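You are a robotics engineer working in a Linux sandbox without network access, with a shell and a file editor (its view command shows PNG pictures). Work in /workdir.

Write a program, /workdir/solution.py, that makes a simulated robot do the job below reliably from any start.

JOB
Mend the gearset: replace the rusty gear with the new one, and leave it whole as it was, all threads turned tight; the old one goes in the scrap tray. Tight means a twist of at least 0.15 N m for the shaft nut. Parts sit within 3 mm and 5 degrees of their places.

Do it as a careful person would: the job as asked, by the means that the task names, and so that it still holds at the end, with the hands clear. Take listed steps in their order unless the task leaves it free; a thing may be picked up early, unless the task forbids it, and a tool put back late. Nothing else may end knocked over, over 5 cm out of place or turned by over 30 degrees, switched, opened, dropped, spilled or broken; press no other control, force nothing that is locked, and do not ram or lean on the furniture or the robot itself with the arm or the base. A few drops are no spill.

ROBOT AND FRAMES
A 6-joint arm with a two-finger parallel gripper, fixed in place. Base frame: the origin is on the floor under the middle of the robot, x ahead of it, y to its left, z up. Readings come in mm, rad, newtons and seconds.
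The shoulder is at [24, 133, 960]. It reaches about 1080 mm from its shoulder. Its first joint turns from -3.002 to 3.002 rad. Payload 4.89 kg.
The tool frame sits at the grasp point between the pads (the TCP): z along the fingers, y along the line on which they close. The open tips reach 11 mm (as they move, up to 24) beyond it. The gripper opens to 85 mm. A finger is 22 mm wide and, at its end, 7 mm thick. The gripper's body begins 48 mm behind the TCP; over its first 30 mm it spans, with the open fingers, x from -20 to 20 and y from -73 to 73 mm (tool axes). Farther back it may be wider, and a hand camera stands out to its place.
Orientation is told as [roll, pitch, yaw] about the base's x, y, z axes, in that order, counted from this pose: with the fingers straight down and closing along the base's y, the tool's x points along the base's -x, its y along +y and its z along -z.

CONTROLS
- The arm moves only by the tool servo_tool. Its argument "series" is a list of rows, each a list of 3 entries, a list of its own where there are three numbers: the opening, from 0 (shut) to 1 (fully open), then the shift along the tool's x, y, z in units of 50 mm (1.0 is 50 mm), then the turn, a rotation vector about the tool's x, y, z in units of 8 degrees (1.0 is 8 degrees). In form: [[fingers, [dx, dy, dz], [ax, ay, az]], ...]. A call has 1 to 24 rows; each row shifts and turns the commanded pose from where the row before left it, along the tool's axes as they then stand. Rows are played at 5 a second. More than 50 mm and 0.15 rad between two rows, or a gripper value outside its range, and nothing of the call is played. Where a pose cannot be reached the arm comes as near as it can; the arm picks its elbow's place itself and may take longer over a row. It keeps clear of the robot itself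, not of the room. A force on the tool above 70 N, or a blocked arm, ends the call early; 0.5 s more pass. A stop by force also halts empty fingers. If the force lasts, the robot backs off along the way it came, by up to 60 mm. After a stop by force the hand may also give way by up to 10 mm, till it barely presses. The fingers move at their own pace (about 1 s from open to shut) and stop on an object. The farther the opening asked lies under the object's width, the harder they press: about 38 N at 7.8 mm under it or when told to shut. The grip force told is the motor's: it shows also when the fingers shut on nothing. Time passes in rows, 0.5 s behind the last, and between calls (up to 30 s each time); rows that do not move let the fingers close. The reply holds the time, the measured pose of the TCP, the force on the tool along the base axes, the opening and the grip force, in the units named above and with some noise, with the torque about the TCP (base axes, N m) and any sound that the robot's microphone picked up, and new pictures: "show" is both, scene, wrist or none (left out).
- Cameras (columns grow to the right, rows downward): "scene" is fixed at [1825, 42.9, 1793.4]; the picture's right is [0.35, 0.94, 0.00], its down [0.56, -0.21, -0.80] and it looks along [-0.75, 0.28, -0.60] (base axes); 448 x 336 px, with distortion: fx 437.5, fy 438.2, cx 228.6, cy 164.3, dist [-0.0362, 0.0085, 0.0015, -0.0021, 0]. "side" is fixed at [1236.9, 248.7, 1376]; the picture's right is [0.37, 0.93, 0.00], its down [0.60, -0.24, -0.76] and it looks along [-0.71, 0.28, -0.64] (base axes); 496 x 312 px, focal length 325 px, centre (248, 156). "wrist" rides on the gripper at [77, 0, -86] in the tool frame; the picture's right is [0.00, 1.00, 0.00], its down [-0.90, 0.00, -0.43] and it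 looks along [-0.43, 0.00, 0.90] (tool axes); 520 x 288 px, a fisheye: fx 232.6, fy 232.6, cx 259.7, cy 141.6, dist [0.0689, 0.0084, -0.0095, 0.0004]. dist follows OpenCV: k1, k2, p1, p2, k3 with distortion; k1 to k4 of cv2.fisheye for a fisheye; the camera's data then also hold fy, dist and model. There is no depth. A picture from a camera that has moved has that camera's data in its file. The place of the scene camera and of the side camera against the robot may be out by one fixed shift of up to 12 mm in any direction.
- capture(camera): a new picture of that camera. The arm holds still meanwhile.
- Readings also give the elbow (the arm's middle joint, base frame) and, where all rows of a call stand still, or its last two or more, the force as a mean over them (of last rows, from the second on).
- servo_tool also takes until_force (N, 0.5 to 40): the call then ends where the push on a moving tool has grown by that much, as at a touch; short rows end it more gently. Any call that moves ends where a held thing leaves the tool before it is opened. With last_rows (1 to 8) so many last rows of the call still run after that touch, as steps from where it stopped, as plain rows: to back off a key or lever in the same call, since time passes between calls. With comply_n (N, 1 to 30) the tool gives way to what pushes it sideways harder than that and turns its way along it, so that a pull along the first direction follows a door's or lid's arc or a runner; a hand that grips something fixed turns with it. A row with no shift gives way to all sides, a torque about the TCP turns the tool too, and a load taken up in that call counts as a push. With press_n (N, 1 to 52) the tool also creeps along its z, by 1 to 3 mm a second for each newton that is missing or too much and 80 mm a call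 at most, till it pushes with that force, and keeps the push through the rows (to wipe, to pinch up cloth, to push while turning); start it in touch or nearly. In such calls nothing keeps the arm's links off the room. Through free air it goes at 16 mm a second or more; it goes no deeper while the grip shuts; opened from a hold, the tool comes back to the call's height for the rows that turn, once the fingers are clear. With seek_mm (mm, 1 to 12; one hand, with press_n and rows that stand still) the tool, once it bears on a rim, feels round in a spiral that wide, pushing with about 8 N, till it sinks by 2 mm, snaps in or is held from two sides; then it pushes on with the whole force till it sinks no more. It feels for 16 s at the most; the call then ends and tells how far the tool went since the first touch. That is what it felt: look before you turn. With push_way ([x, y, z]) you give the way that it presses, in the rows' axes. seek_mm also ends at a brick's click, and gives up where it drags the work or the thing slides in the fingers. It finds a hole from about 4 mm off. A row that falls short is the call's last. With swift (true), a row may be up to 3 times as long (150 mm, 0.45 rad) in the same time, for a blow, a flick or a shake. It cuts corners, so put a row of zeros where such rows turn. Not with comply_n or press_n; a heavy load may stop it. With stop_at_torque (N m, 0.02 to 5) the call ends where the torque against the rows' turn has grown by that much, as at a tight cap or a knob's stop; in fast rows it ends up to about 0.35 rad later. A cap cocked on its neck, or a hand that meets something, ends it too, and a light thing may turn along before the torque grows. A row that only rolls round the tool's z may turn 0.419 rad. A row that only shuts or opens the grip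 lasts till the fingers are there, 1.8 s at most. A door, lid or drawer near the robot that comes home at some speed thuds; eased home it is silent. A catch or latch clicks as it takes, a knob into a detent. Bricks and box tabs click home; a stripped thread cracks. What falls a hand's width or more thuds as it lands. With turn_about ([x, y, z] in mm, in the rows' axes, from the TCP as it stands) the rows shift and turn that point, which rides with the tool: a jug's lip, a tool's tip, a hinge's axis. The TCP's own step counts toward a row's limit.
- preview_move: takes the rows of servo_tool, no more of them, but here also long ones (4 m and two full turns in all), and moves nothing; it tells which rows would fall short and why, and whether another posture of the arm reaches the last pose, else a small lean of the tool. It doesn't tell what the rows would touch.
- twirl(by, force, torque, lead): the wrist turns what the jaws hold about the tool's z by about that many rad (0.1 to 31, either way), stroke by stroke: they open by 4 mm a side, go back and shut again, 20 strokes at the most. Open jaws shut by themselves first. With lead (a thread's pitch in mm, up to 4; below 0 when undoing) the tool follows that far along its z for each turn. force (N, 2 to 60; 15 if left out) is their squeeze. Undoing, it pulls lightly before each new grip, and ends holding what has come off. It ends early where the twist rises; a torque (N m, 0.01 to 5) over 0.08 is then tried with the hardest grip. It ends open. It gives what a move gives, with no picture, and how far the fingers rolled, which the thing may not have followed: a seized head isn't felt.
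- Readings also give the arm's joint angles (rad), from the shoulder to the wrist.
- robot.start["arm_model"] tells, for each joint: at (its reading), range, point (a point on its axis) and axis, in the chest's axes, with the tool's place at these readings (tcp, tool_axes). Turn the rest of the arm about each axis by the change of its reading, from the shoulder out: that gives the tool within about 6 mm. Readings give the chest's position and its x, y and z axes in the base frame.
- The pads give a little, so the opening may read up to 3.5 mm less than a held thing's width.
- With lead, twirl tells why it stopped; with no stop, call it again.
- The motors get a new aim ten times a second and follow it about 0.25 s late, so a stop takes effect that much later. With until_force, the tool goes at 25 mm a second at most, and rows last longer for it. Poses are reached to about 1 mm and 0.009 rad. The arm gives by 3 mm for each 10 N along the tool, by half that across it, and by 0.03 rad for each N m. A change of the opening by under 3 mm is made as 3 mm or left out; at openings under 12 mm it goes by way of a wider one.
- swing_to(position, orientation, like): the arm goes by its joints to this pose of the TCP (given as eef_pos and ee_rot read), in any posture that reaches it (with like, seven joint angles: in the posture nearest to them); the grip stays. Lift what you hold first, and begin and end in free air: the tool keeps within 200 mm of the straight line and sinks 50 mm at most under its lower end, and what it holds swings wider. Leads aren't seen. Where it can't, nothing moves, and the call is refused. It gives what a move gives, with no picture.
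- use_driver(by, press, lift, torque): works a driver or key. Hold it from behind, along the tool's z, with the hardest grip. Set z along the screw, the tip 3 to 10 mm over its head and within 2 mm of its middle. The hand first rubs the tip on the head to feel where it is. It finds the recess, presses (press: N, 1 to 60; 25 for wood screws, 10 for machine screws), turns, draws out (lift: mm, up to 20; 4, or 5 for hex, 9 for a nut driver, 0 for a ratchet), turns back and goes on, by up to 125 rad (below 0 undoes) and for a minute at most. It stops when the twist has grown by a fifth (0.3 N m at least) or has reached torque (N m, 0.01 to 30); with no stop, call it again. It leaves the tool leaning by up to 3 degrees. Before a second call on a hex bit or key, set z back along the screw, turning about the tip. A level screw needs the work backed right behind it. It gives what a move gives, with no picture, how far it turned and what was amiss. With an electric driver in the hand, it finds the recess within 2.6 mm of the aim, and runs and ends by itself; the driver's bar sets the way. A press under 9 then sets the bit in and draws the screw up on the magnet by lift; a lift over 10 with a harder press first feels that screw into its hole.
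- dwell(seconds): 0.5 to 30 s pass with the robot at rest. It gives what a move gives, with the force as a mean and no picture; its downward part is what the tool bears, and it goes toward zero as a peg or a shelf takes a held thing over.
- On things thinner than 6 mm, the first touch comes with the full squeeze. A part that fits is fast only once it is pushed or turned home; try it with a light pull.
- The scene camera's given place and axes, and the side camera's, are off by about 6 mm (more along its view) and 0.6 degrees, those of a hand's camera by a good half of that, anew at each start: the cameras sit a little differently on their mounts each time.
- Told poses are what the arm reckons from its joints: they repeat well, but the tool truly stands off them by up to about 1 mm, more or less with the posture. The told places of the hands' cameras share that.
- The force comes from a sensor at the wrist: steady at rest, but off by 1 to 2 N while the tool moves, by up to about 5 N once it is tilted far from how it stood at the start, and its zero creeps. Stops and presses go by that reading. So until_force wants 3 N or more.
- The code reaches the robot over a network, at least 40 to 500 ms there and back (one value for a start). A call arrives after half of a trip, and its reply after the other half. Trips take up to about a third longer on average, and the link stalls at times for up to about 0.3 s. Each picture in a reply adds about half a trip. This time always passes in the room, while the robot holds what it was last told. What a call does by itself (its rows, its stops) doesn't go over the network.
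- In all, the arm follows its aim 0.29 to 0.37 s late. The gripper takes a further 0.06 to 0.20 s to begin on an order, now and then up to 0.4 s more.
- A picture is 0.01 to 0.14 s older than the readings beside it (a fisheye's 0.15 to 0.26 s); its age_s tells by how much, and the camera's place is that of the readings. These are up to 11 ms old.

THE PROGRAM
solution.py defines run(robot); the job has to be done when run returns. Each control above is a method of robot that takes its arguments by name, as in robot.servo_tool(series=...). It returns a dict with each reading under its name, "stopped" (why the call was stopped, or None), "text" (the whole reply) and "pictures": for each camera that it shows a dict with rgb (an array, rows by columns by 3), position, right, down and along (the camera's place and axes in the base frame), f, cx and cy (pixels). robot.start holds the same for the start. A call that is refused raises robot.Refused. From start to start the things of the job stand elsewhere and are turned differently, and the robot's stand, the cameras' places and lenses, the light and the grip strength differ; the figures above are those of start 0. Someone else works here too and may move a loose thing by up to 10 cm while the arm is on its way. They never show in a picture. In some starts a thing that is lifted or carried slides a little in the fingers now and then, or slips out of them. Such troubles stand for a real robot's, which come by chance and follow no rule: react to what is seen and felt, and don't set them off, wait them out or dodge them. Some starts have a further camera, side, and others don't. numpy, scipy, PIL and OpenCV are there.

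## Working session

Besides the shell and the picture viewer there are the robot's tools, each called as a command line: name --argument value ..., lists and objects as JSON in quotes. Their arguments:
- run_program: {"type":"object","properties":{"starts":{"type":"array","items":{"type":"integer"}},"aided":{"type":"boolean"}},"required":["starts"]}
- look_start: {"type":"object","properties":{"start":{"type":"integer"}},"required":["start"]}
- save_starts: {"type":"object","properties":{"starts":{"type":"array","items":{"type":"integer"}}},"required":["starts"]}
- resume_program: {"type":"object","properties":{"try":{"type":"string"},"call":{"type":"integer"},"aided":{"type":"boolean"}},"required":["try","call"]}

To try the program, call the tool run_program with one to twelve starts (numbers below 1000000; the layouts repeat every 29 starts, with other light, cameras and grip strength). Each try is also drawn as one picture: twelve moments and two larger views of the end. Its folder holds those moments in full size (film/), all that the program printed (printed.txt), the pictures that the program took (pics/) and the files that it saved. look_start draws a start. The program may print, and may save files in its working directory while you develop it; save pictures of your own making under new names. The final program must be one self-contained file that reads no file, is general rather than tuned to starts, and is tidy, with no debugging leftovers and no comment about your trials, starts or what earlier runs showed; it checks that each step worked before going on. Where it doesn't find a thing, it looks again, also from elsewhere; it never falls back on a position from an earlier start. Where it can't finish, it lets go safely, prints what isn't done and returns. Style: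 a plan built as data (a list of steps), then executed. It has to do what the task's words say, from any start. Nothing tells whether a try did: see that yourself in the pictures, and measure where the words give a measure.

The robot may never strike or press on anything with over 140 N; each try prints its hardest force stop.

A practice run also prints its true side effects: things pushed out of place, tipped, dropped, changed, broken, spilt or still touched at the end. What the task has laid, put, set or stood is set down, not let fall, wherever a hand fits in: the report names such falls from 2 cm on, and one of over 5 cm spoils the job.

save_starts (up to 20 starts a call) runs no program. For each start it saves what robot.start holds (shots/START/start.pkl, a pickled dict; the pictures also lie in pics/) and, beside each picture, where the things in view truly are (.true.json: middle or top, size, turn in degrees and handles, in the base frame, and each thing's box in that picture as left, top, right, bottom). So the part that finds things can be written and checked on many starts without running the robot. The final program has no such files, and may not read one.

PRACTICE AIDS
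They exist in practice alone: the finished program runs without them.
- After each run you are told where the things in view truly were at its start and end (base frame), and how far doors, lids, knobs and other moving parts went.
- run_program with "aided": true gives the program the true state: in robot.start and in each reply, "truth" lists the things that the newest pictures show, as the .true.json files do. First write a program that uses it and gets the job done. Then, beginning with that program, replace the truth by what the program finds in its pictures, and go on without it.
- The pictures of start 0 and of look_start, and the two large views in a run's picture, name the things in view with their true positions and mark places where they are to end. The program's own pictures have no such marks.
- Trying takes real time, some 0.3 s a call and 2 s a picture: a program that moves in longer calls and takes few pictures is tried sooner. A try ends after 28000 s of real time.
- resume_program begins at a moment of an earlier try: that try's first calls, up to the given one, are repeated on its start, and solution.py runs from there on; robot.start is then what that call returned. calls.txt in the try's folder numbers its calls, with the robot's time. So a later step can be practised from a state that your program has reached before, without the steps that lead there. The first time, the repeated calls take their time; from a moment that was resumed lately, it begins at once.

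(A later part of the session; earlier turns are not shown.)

```bash
cd /workdir; ls runs/010_start30/pics | tr '\n' ' '; python3 - <<'E'
import pickle,cv2,numpy as np
rows=[]
for s in range(30,42):
    o=pickle.load(open(f'runs/010_start{s}/out.pkl','rb'))
    P=[r['pictures']['wrist']['rgb'] for t,r in o if 'wrist' in r.get('pictures',{})]
    rows.append(np.hstack([P[1][:230,40:480],P[4][:230,170:350],P[7][:230,180:340]]))
M=np.vstack([np.hstack(rows[i:i+2]) for i in range(0,12,2)])
cv2.imwrite('v/a.png',M[...,::-1])
E
```

```text
000_scene.json 000_scene.png 000_side.json 000_side.png 000_wrist.json 000_wrist.png 002_scene.json 002_scene.png 002_wrist.json 002_wrist.png 003_wrist.json 003_wrist.png 004_wrist.json 004_wrist.png 005_wrist.json 005_wrist.png 007_wrist.json 007_wrist.png 008_wrist.json 008_wrist.png 011_wrist.json 011_wrist.png 014_wrist.json 014_wrist.png 
```

View /workdir/v/a.png

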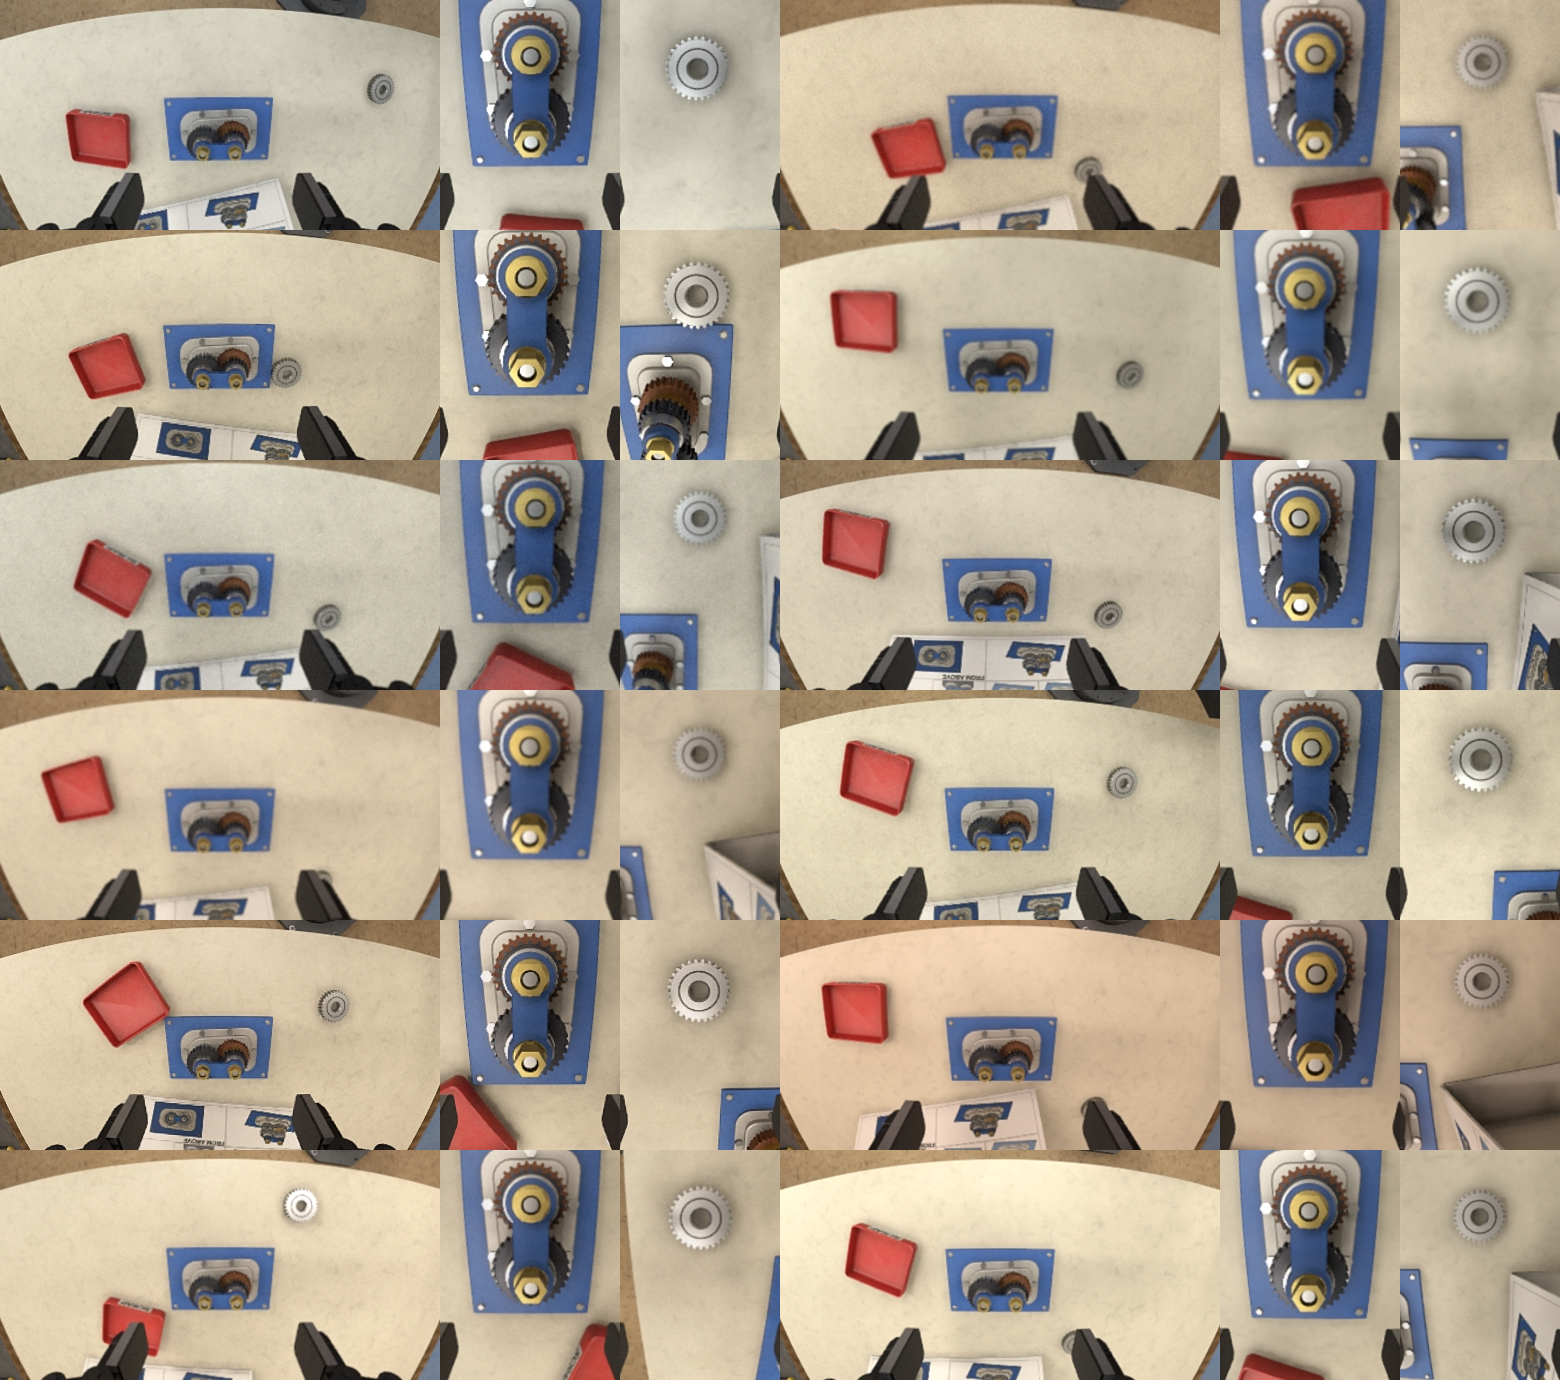

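```bash
cd /workdir && ls && cat lib0.py && cat mont.py && cat dev_list.py && ls runs && cat solution.py | tail -60
```

```text
dev_list.py
lib0.py
mont.py
pics
runs
shots
solution.py
start0
v
import numpy as np, pickle
from scipy.spatial.transform import Rotation as Rot
R0=np.diag([-1.,1.,-1.])
Z=[0,0,0]
def tip(w): return float(np.interp(w,[0,20,34,42,55,65,85],[24.2,24.4,23.3,22.4,20.1,17.7,11]))
class Arm:
    def __init__(s,robot):
        s.r=robot; s.last=robot.start; s.g=min(1,robot.start['opening']/85); s.out=[]; s.p,s.R=s.pose()
    def pose(s):
        return np.array(s.last['eef_pos']),Rot.from_euler('xyz',s.last['ee_rot']).as_matrix()@R0
    def rep(s,tag,r):
        s.last=r; s.out.append((tag,r))
        print(tag,'| t',r['t'],r['eef_pos'],r['ee_rot'],'F',r.get('mean force',r['force']),'T',r['ft_torque'],'op',r['opening'],r['grip_force'],(r['stopped'] or '')[:150])
        ex=[l for l in r['text'].split('\n') if l.split(':')[0] not in ('t','eef_pos','ee_rot','force','mean force','ft_torque','opening','grip_force','joint angles','elbow','chest position','chest axes',"joints allow a turn about the tool's z of") and not l.startswith('stopped in row')]
        if ex: print('    >>',ex)
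        return r
    def sync(s): s.p,s.R=s.pose()
    def go(s,p,R=None,g=None,show='none',step=40,hold=0,**k):
        if g is not None: s.g=g/85
        p0,Ra=s.p,s.R; p=np.array(p,float)
        if R is None: R=Ra
        rv=Rot.from_matrix(Ra.T@R).as_rotvec(); L=np.linalg.norm(p-p0)
        pe=p-(p-p0)/L*4 if L>8 and step>4 else p
        n=int(max(1,np.ceil(np.linalg.norm(pe-p0)/step),np.ceil(np.linalg.norm(rv)/(0.14 if np.linalg.norm(rv[:2])>.02 or L>1 else .14))))
        rows=[];Rc=Ra
        for i in range(n):
            rows.append([s.g,list(Rc.T@(pe-p0)/n/50),list(rv/n/np.radians(8))]); Rc=Rc@Rot.from_rotvec(rv/n).as_matrix()
        if pe is not p: rows.append([s.g,list(Rc.T@(p-pe)/50),Z])
        rows+= [[s.g,Z,Z]]*hold
        for i in range(0,len(rows),24):
            r=s.r.servo_tool(series=rows[i:i+24],show=show if i+24>=len(rows) else 'none',**k)
            if r['stopped']: break
        s.rep('go %s'%np.round(p,1).tolist(),r)
        s.p=np.array(r['eef_pos']) if (r['stopped'] or L>2.5) else p
        s.R=R
        return r
    def grip(s,g,show='none'):
        s.g=g/85
        return s.rep('grip %g'%g,s.r.servo_tool(series=[[s.g,Z,Z]]*3,show=show))
    def cap(s,c='wrist',names=None):
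        r=s.r.capture(camera=c); s.out.append(('cap',r))
        if names: truth(r,names)
        return r
def ori(yaw,pitch=0,roll=0):
    return Rot.from_euler('xyz',[roll,pitch,yaw]).as_matrix()@R0
def truth(r,names=None):
    for t in r.get('truth',[]):
        if names is None or any(n in t['name'] for n in names): print('      true',t['name'],t.get('centre'),t.get('yaw'),t.get('tilt'))
import sys,glob
from PIL import Image, ImageDraw
def mont(files,out,cols=2,scale=2,crop=None):
    ims=[Image.open(f).convert('RGB') for f in files]
    if crop: ims=[i.crop(crop) for i in ims]
    ims=[i.resize((int(i.width*scale),int(i.height*scale)),Image.LANCZOS) for i in ims]
    w=max(i.width for i in ims);h=max(i.height for i in ims)
    M=Image.new('RGB',(w*cols,h*((len(ims)+cols-1)//cols)))
    for i,im in enumerate(ims):
        ImageDraw.Draw(im).text((3,3),files[i].split('/')[-1],fill=(255,255,0))
        M.paste(im,((i%cols)*w,(i//cols)*h))
    M.save(out)
if __name__=='__main__':
    out=sys.argv[1];cols=int(sys.argv[2]);sc=float(sys.argv[3]);crop=None if sys.argv[4]=='-' else tuple(map(int,sys.argv[4].split(',')))
    mont(sys.argv[5:],out,cols,sc,crop)
import json,pickle,glob,os,sys
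import numpy as np
names=set()
for s in sorted(int(x) for x in os.listdir('shots')):
    d=pickle.load(open(f'shots/{s}/start.pkl','rb'))
    th={}
    for c in d['pictures']:
        for t in json.load(open(f'shots/{s}/pics/000_{c}.true.json'))['things']:
            th[t['name']]=t; names.add(t['name'])
    b=th['bridge plate']; a=np.radians(b['yaw']); R=np.array([[np.cos(a),np.sin(a)],[-np.sin(a),np.cos(a)]])
    loc=lambda n: (R@(np.array(th[n].get('centre',th[n].get('top'))[:2])-b['centre'][:2])).round() if n in th else None
    print(s,len(d['pictures']),'eef',np.round(d['eef_pos']),'G',b['centre'],b['yaw'],'r',round(np.hypot(*b['centre'][:2])),'new',loc('new gear'),'tray',loc('scrap'),'rusty',loc('rusty gear'),'leaf',loc('gearset leaflet'), d['pictures']['scene']['rgb'].shape[:2], d['pictures']['scene']['f'])
print(names)
003_start0
004_start0
005_start0
006_start0
007_start0
008_start0
009_start0
010_start30
010_start31
010_start32
010_start33
010_start34
010_start35
010_start36
010_start37
010_start38
010_start39
010_start40
010_start41
        ex=[l for l in r['text'].split('\n') if l.split(':')[0] not in ('t','eef_pos','ee_rot','force','mean force','ft_torque','opening','grip_force','joint angles','elbow','chest position','chest axes',"joints allow a turn about the tool's z of") and not l.startswith('stopped in row')]
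        if ex: print('    >>',ex)
        return r
    def sync(s): s.p,s.R=s.pose()
    def go(s,p,R=None,g=None,show='none',step=40,hold=0,**k):
        if g is not None: s.g=g/85
        p0,Ra=s.p,s.R; p=np.array(p,float)
        if R is None: R=Ra
        rv=Rot.from_matrix(Ra.T@R).as_rotvec(); L=np.linalg.norm(p-p0)
        pe=p-(p-p0)/L*4 if L>8 and step>4 else p
        n=int(max(1,np.ceil(np.linalg.norm(pe-p0)/step),np.ceil(np.linalg.norm(rv)/(0.14 if np.linalg.norm(rv[:2])>.02 or L>1 else .14))))
        rows=[];Rc=Ra
        for i in range(n):
            rows.append([s.g,list(Rc.T@(pe-p0)/n/50),list(rv/n/np.radians(8))]); Rc=Rc@Rot.from_rotvec(rv/n).as_matrix()
        if pe is not p: rows.append([s.g,list(Rc.T@(p-pe)/50),Z])
        rows+= [[s.g,Z,Z]]*hold
        for i in range(0,len(rows),24):
            r=s.r.servo_tool(series=rows[i:i+24],show=show if i+24>=len(rows) else 'none',**k)
            if r['stopped']: break
        s.rep('go %s'%np.round(p,1).tolist(),r)
        s.p=np.array(r['eef_pos']) if (r['stopped'] or L>2.5) else p
        s.R=R
        return r
    def grip(s,g,show='none'):
        s.g=g/85
        return s.rep('grip %g'%g,s.r.servo_tool(series=[[s.g,Z,Z]]*3,show=show))
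    def cap(s,c='wrist',names=None):
        r=s.r.capture(camera=c); s.out.append(('cap',r))
        if names: truth(r,names)
        return r
def ori(yaw,pitch=0,roll=0):
    return Rot.from_euler('xyz',[roll,pitch,yaw]).as_matrix()@R0
def truth(r,names=None):
    for t in r.get('truth',[]):
        if names is None or any(n in t['name'] for n in names): print('      true',t['name'],t.get('centre'),t.get('yaw'),t.get('tilt'))
def run(robot):
  try:
    a=Arm(robot); a.out.append(('start',robot.start))
    T={t['name']:t for t in robot.start['truth']}
    b=T['bridge plate']; yaw=np.radians(b['yaw']); G=np.array([*b['centre'][:2],0.]); Rg=Rot.from_euler('z',yaw).as_matrix()
    def shot(cam,y,show='wrist'):
        R=ori(yaw+y); p=G+Rg@np.array(cam)-R@np.array([77,0,-86.])
        return a.go(p,R,show=show,hold=2)
    a.go([a.p[0],a.p[1],max(a.p[2],1040)])
    shot([0,-170,1126],np.pi/2,'both')
    shot([0,-30,1126],np.pi/2)
    shot([0,-45,960],np.pi/2)
    shot([-35,0,940],0)
    shot([-80,0,960],0)
    shot([0,45,960],-np.pi/2)
    shot([-77,0,1000],0,'none')
    for r in [x[1] for x in a.out]:
        T.update({t['name']:t for t in r.get('truth',[])})
    g=Rg.T@(np.array(T['new gear']['centre'])-G)
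    shot([g[0]-30,g[1],1000 if g[1]>60 else 948],0)
    shot([-77,0,1000],0,'none')
    g=Rg.T@(np.array(T['scrap']['top'])-G)
    shot([g[0]-77,g[1],1000],0)
  finally:
    pickle.dump(a.out,open('out.pkl','wb'))
```

View /workdir/start0/pics/000_scene.png

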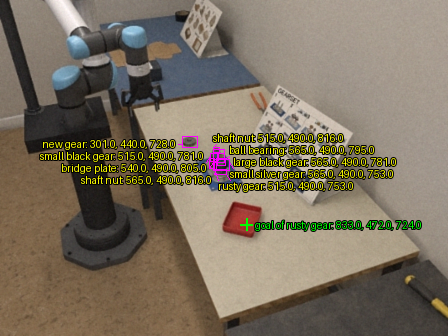

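```bash
cd /workdir && python3 dev_list.py; ls shots/0 shots/0/pics runs/007_start0 runs/007_start0/pics | head -120; python3 mont.py v/a.png 6 0.7 - $(for i in $(seq 0 28); do echo shots/$i/pics/000_scene.png; done)
```

```text
0 3 eef [ 443.  242. 1002.] G [540.0, 490.0, 805.0] 0.0 r 729 new [-239.  -50.] tray [293. -18.] rusty [-25.   0.] leaf None (336, 448) 437.5
1 3 eef [ 280.  443. 1071.] G [490.0, 440.0, 805.0] 0.0 r 659 new [-325.  -93.] tray [241.   9.] rusty [-25.   0.] leaf None (336, 448) 360.7
2 3 eef [ 553.   92. 1102.] G [693.0, 71.0, 805.0] -45.0 r 697 new [-181.   92.] tray [186.  39.] rusty [-25.  -1.] leaf None (336, 448) 437.5
3 3 eef [  76.  476. 1019.] G [390.0, 540.0, 805.0] 0.0 r 666 new [-129.   29.] tray [220.  11.] rusty [-25.   0.] leaf None (336, 448) 381.4
4 3 eef [ 519.  212. 1023.] G [740.0, -190.0, 805.0] -90.0 r 764 new [-272.   26.] tray [248. -91.] rusty [-25.   0.] leaf None (336, 448) 437.5
5 3 eef [ 526.  224. 1026.] G [540.0, 640.0, 805.0] 0.0 r 837 new [-229.   68.] tray [206. -23.] rusty [-25.   0.] leaf None (336, 448) 437.5
6 3 eef [  90.  446. 1021.] G [540.0, 540.0, 805.0] 0.0 r 764 new [-231.   49.] tray [ 269. -107.] rusty [-25.   0.] leaf None (336, 448) 356.2
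7 3 eef [ 334.  549. 1058.] G [540.0, 490.0, 805.0] 0.0 r 729 new [-224.  146.] tray [272. -72.] rusty [-25.   0.] leaf [ 86. 280.] (336, 448) 437.5
8 3 eef [ 536.  228. 1043.] G [622.0, 0.0, 805.0] -45.0 r 622 new [-231.  -81.] tray [228. -94.] rusty [-25.   1.] leaf [-13. 273.] (336, 448) 348.6
9 3 eef [ 597.  134. 1042.] G [440.0, 490.0, 805.0] 0.0 r 659 new [-216.  -91.] tray [166. -92.] rusty [-25.   0.] leaf None (336, 448) 437.5
10 3 eef [ 568.   85. 1100.] G [490.0, 490.0, 805.0] 0.0 r 693 new [-207.  138.] tray [276. -87.] rusty [-25.   0.] leaf None (336, 448) 437.5
11 3 eef [ 326.  503. 1059.] G [0.0, 764.0, 805.0] 45.0 r 764 new [-139. -145.] tray [189. 103.] rusty [-25.  -0.] leaf None (336, 448) 426.1
12 3 eef [ 588.  -63. 1058.] G [590.0, -440.0, 805.0] -90.0 r 736 new [-168.  143.] tray [230. -51.] rusty [-25.   0.] leaf None (336, 448) 364.2
13 3 eef [ 269.  387. 1075.] G [440.0, 490.0, 805.0] 0.0 r 659 new [-357.   32.] tray [188.  -6.] rusty [-25.   0.] leaf None (336, 448) 437.5
14 3 eef [ 546.  138. 1099.] G [799.0, 35.0, 805.0] -45.0 r 800 new [-142.  -45.] tray [199. -18.] rusty [-25.   0.] leaf None (336, 448) 348.9
15 3 eef [ 272.  438. 1091.] G [440.0, 440.0, 805.0] 0.0 r 622 new [-177.    7.] tray [169. -81.] rusty [-25.   0.] leaf None (336, 448) 437.5
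16 3 eef [ 161.  500. 1002.] G [440.0, 590.0, 805.0] 0.0 r 736 new [-215.  -96.] tray [293. -31.] rusty [-25.   0.] leaf [-40. 209.] (336, 448) 437.5
17 3 eef [ 536.  297. 1089.] G [490.0, 490.0, 805.0] 0.0 r 693 new [-206.  -32.] tray [263. -16.] rusty [-25.   0.] leaf None (336, 448) 437.5
18 3 eef [ 531.  181. 1049.] G [490.0, 590.0, 805.0] 0.0 r 767 new [-220.  -22.] tray [295.  27.] rusty [-25.   0.] leaf None (336, 448) 415.9
19 3 eef [ 416. -147. 1044.] G [799.0, 106.0, 805.0] -45.0 r 806 new [ -62. -151.] tray [193. -56.] rusty [-25.   0.] leaf None (336, 448) 428.1
20 3 eef [ 166.  566. 1103.] G [540.0, 490.0, 805.0] 0.0 r 729 new [-239.   45.] tray [291.  35.] rusty [-25.   0.] leaf None (336, 448) 437.5
21 3 eef [ 183.  559. 1095.] G [540.0, 490.0, 805.0] 0.0 r 729 new [-234.    3.] tray [199.  61.] rusty [-25.   0.] leaf None (336, 448) 359.6
22 3 eef [  97.  457. 1096.] G [390.0, 640.0, 805.0] 0.0 r 749 new [-285.   50.] tray [183. 103.] rusty [-25.   0.] leaf None (336, 448) 425.9
23 3 eef [ 244.  443. 1042.] G [390.0, 540.0, 805.0] 0.0 r 666 new [-243.  -16.] tray [235. -88.] rusty [-25.   0.] leaf [ -8. 192.] (336, 448) 354.2
24 3 eef [ 446. -125. 1046.] G [799.0, 35.0, 805.0] -45.0 r 800 new [-139.  -97.] tray [244.  59.] rusty [-25.   0.] leaf None (336, 448) 412.8
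25 3 eef [ 610.  180. 1022.] G [540.0, 540.0, 805.0] 0.0 r 764 new [-193.   20.] tray [293. -72.] rusty [-25.   0.] leaf None (336, 448) 437.5
26 3 eef [ 262. -540. 1009.] G [490.0, -440.0, 805.0] -90.0 r 659 new [-268.  111.] tray [307. -30.] rusty [-25.   0.] leaf None (336, 448) 369.7
27 3 eef [ 411.  248. 1044.] G [440.0, 640.0, 805.0] 0.0 r 777 new [-181.   59.] tray [188.  12.] rusty [-25.   0.] leaf None (336, 448) 437.5
28 3 eef [ 271.  351. 1028.] G [590.0, 590.0, 805.0] 0.0 r 834 new [ 3. 97.] tray [252. -86.] rusty [-25.   0.] leaf None (336, 448) 350.3
{'bridge plate', 'ball bearing', 'rusty gear', 'scrap', 'new gear', 'large black gear', 'gearset leaflet', 'small black gear', 'scrap tray', 'brass synchro ring', 'shaft nut', 'small silver gear'}
runs/007_start0:
calls.txt
film
film.png
out.pkl
pics
printed.txt
solution.py

runs/007_start0/pics:
048_wrist.json
048_wrist.png
050_wrist.json
050_wrist.png
054_wrist.json
054_wrist.png
056_wrist.json
056_wrist.png
058_wrist.json
058_wrist.png
060_wrist.json
060_wrist.png
067_wrist.json
067_wrist.png
070_wrist.json
070_wrist.png
072_wrist.json
072_wrist.png
074_wrist.json
074_wrist.png
080_wrist.json
080_wrist.png
084_wrist.json
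084_wrist.png
086_wrist.json
086_wrist.png
088_wrist.json
088_wrist.png
094_wrist.json
094_wrist.png
097_wrist.json
097_wrist.png
100_wrist.json
100_wrist.png
102_wrist.json
102_wrist.png
108_wrist.json
108_wrist.png
111_wrist.json
111_wrist.png
113_wrist.json
113_wrist.png
116_wrist.json
116_wrist.png
122_wrist.json
122_wrist.png
125_wrist.json
125_wrist.png
127_wrist.json
127_wrist.png
129_wrist.json
129_wrist.png
136_wrist.json
136_wrist.png
139_wrist.json
139_wrist.png
141_wrist.json
141_wrist.png
143_wrist.json
143_wrist.png
149_wrist.json
149_wrist.png
153_wrist.json
153_wrist.png
154_wrist.json
154_wrist.png
157_wrist.json
157_wrist.png
158_scene.json
158_scene.png
158_wrist.json
158_wrist.png

shots/0:
pics
start.pkl

shots/0/pics:
000_scene.json
000_scene.png
000_scene.true.json
000_side.json
000_side.png
000_side.true.json
000_wrist.json
000_wrist.png
000_wrist.true.json
```

View /workdir/v/a.png

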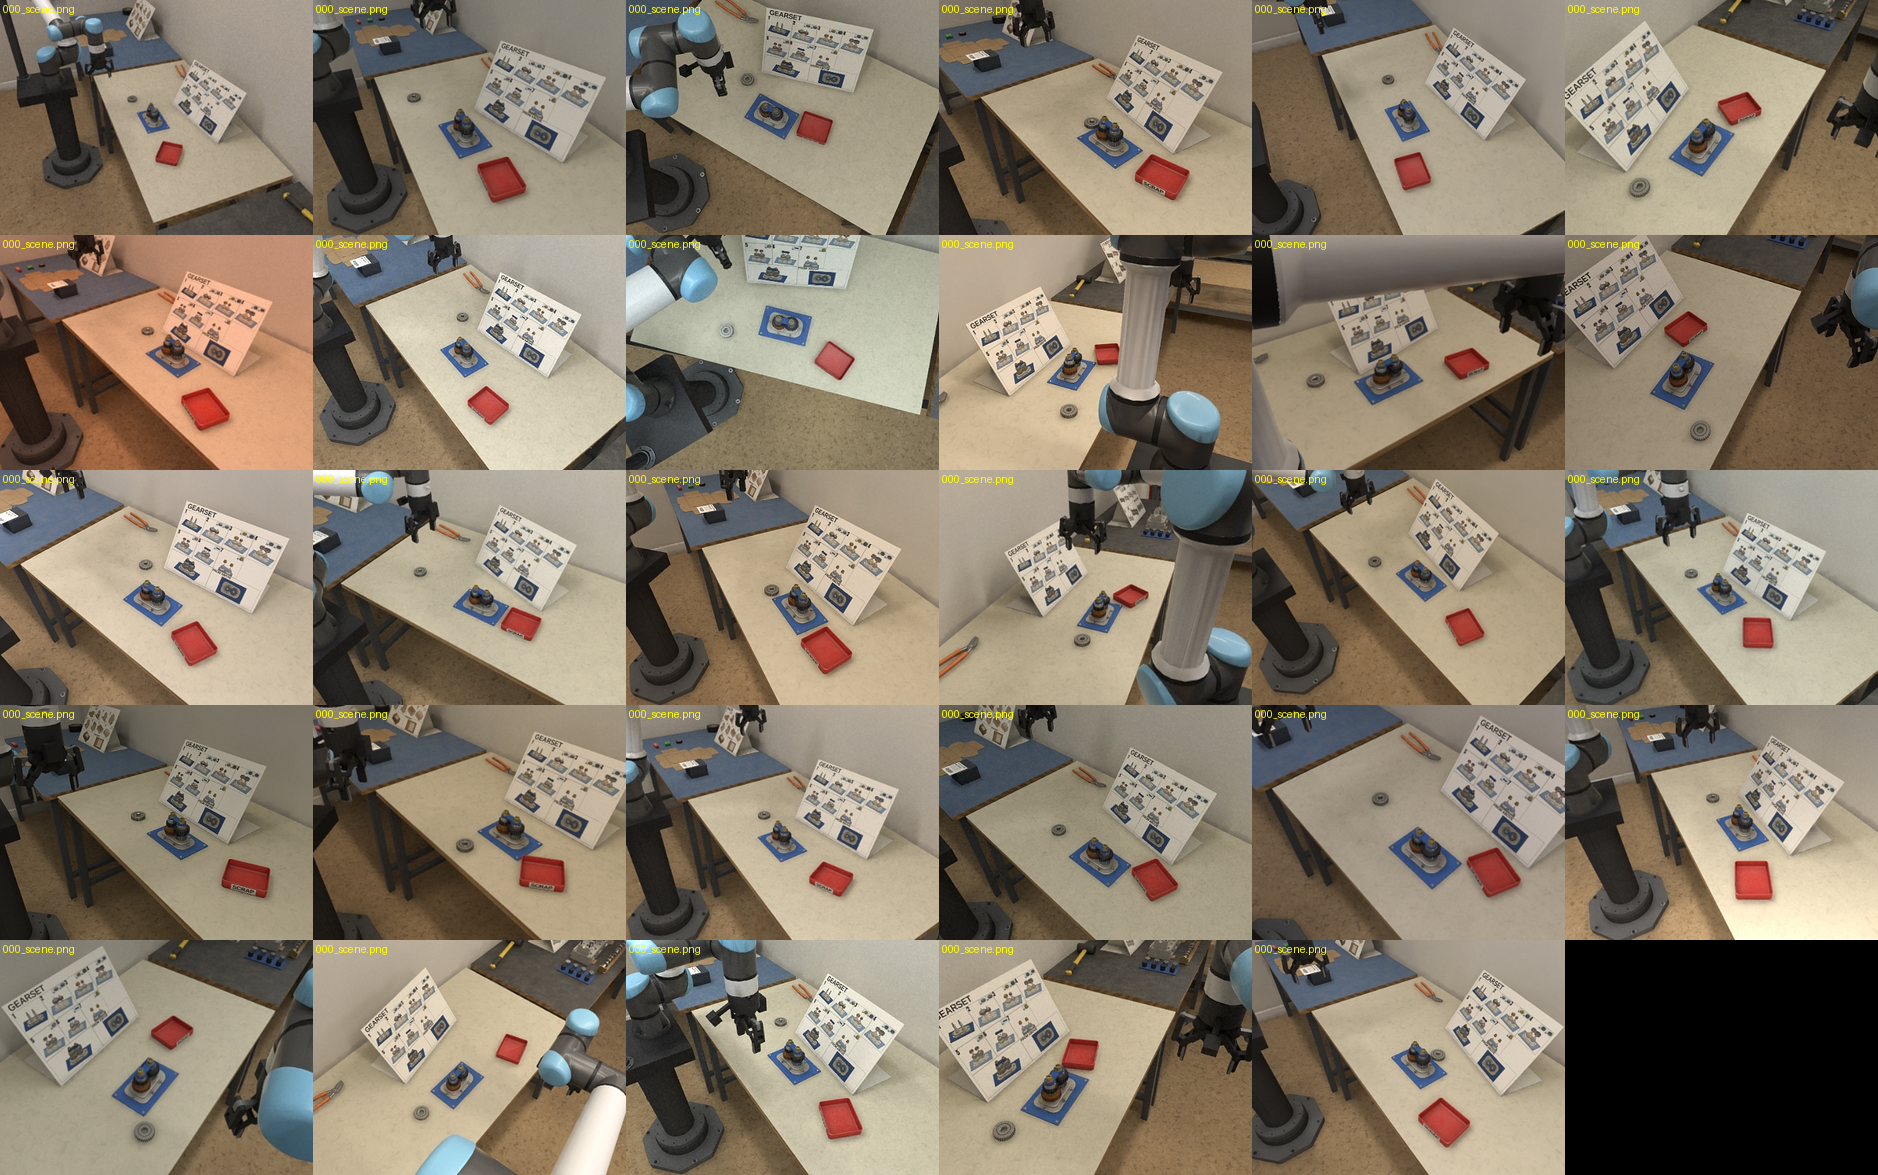

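```bash
cd /workdir && cat runs/007_start0/solution.py | sed -n 48,140p; python3 mont.py v/a.png 4 0.95 - $(ls runs/007_start0/pics/*_wrist.png | head -20); python3 mont.py v/b.png 4 0.95 - $(ls runs/007_start0/pics/*_wrist.png | tail -16)
```

```text
        if names is None or any(n in t['name'] for n in names): print('      true',t['name'],t.get('centre'),t.get('yaw'),t.get('tilt'))
def run(robot):
  try:
    a=Arm(robot); R=ori(0)
    a.go([540,470,860],ori(np.pi/2,-0.5),g=85); a.go([540,440,835],show='wrist')
    a.go([540,470,880],ori(0.3)); a.go([565,490,880],R);a.go([565,490,860],R,show='wrist')
    parts=[('bridge',540,20,801,809.5,(570,370)),('bearing',515,35,789,801,(630,370)),('bearing',565,35,789,801,(690,370)),
      ('small black',515,43,773,789,(460,305)),('large black',565,55,773,789,(540,305)),('ring',515,42,761,773,(620,305)),('rusty',515,57,745,761,(700,305))]
    for n,x,w,z0,z1,park in parts:
        a.go([x,490,880],R,g=min(85,w+14))
        zt=z0+2.5+tip(w)
        a.go([x,490,zt+15],R,show='wrist')
        a.go([x,490,zt],R,step=4,until_force=5)
        a.grip(w-8,show='wrist')
        a.go(a.p+[0,0,10],step=2.5,hold=3)
        a.go([x,490,825+tip(w)+10],step=8,hold=3,show='wrist'); truth(a.last,[n])
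        a.go([x,490,880])
        a.go([*park,880]); a.go([*park,720+2.5+tip(w)+8])
        a.go([*park,720+tip(w)-4],step=3,until_force=4); a.grip(min(85,w+14)); a.go(a.p+[0,0,30],show='wrist'); truth(a.last,[n])
        a.go([*park,880])
    a.go([540,470,860],ori(np.pi/2,-0.5),g=85); a.go([540,440,835],show='wrist')
    a.go([540,434,814],ori(np.pi/2,-0.7),show='wrist')
    a.go([540,470,880],ori(0.3)); a.go([565,490,880],R);a.go([565,490,850],R,show='wrist')
    a.go([600,340,900],ori(np.pi/2),show='both')
  finally:
    pickle.dump(a.out,open('out.pkl','wb'))
```

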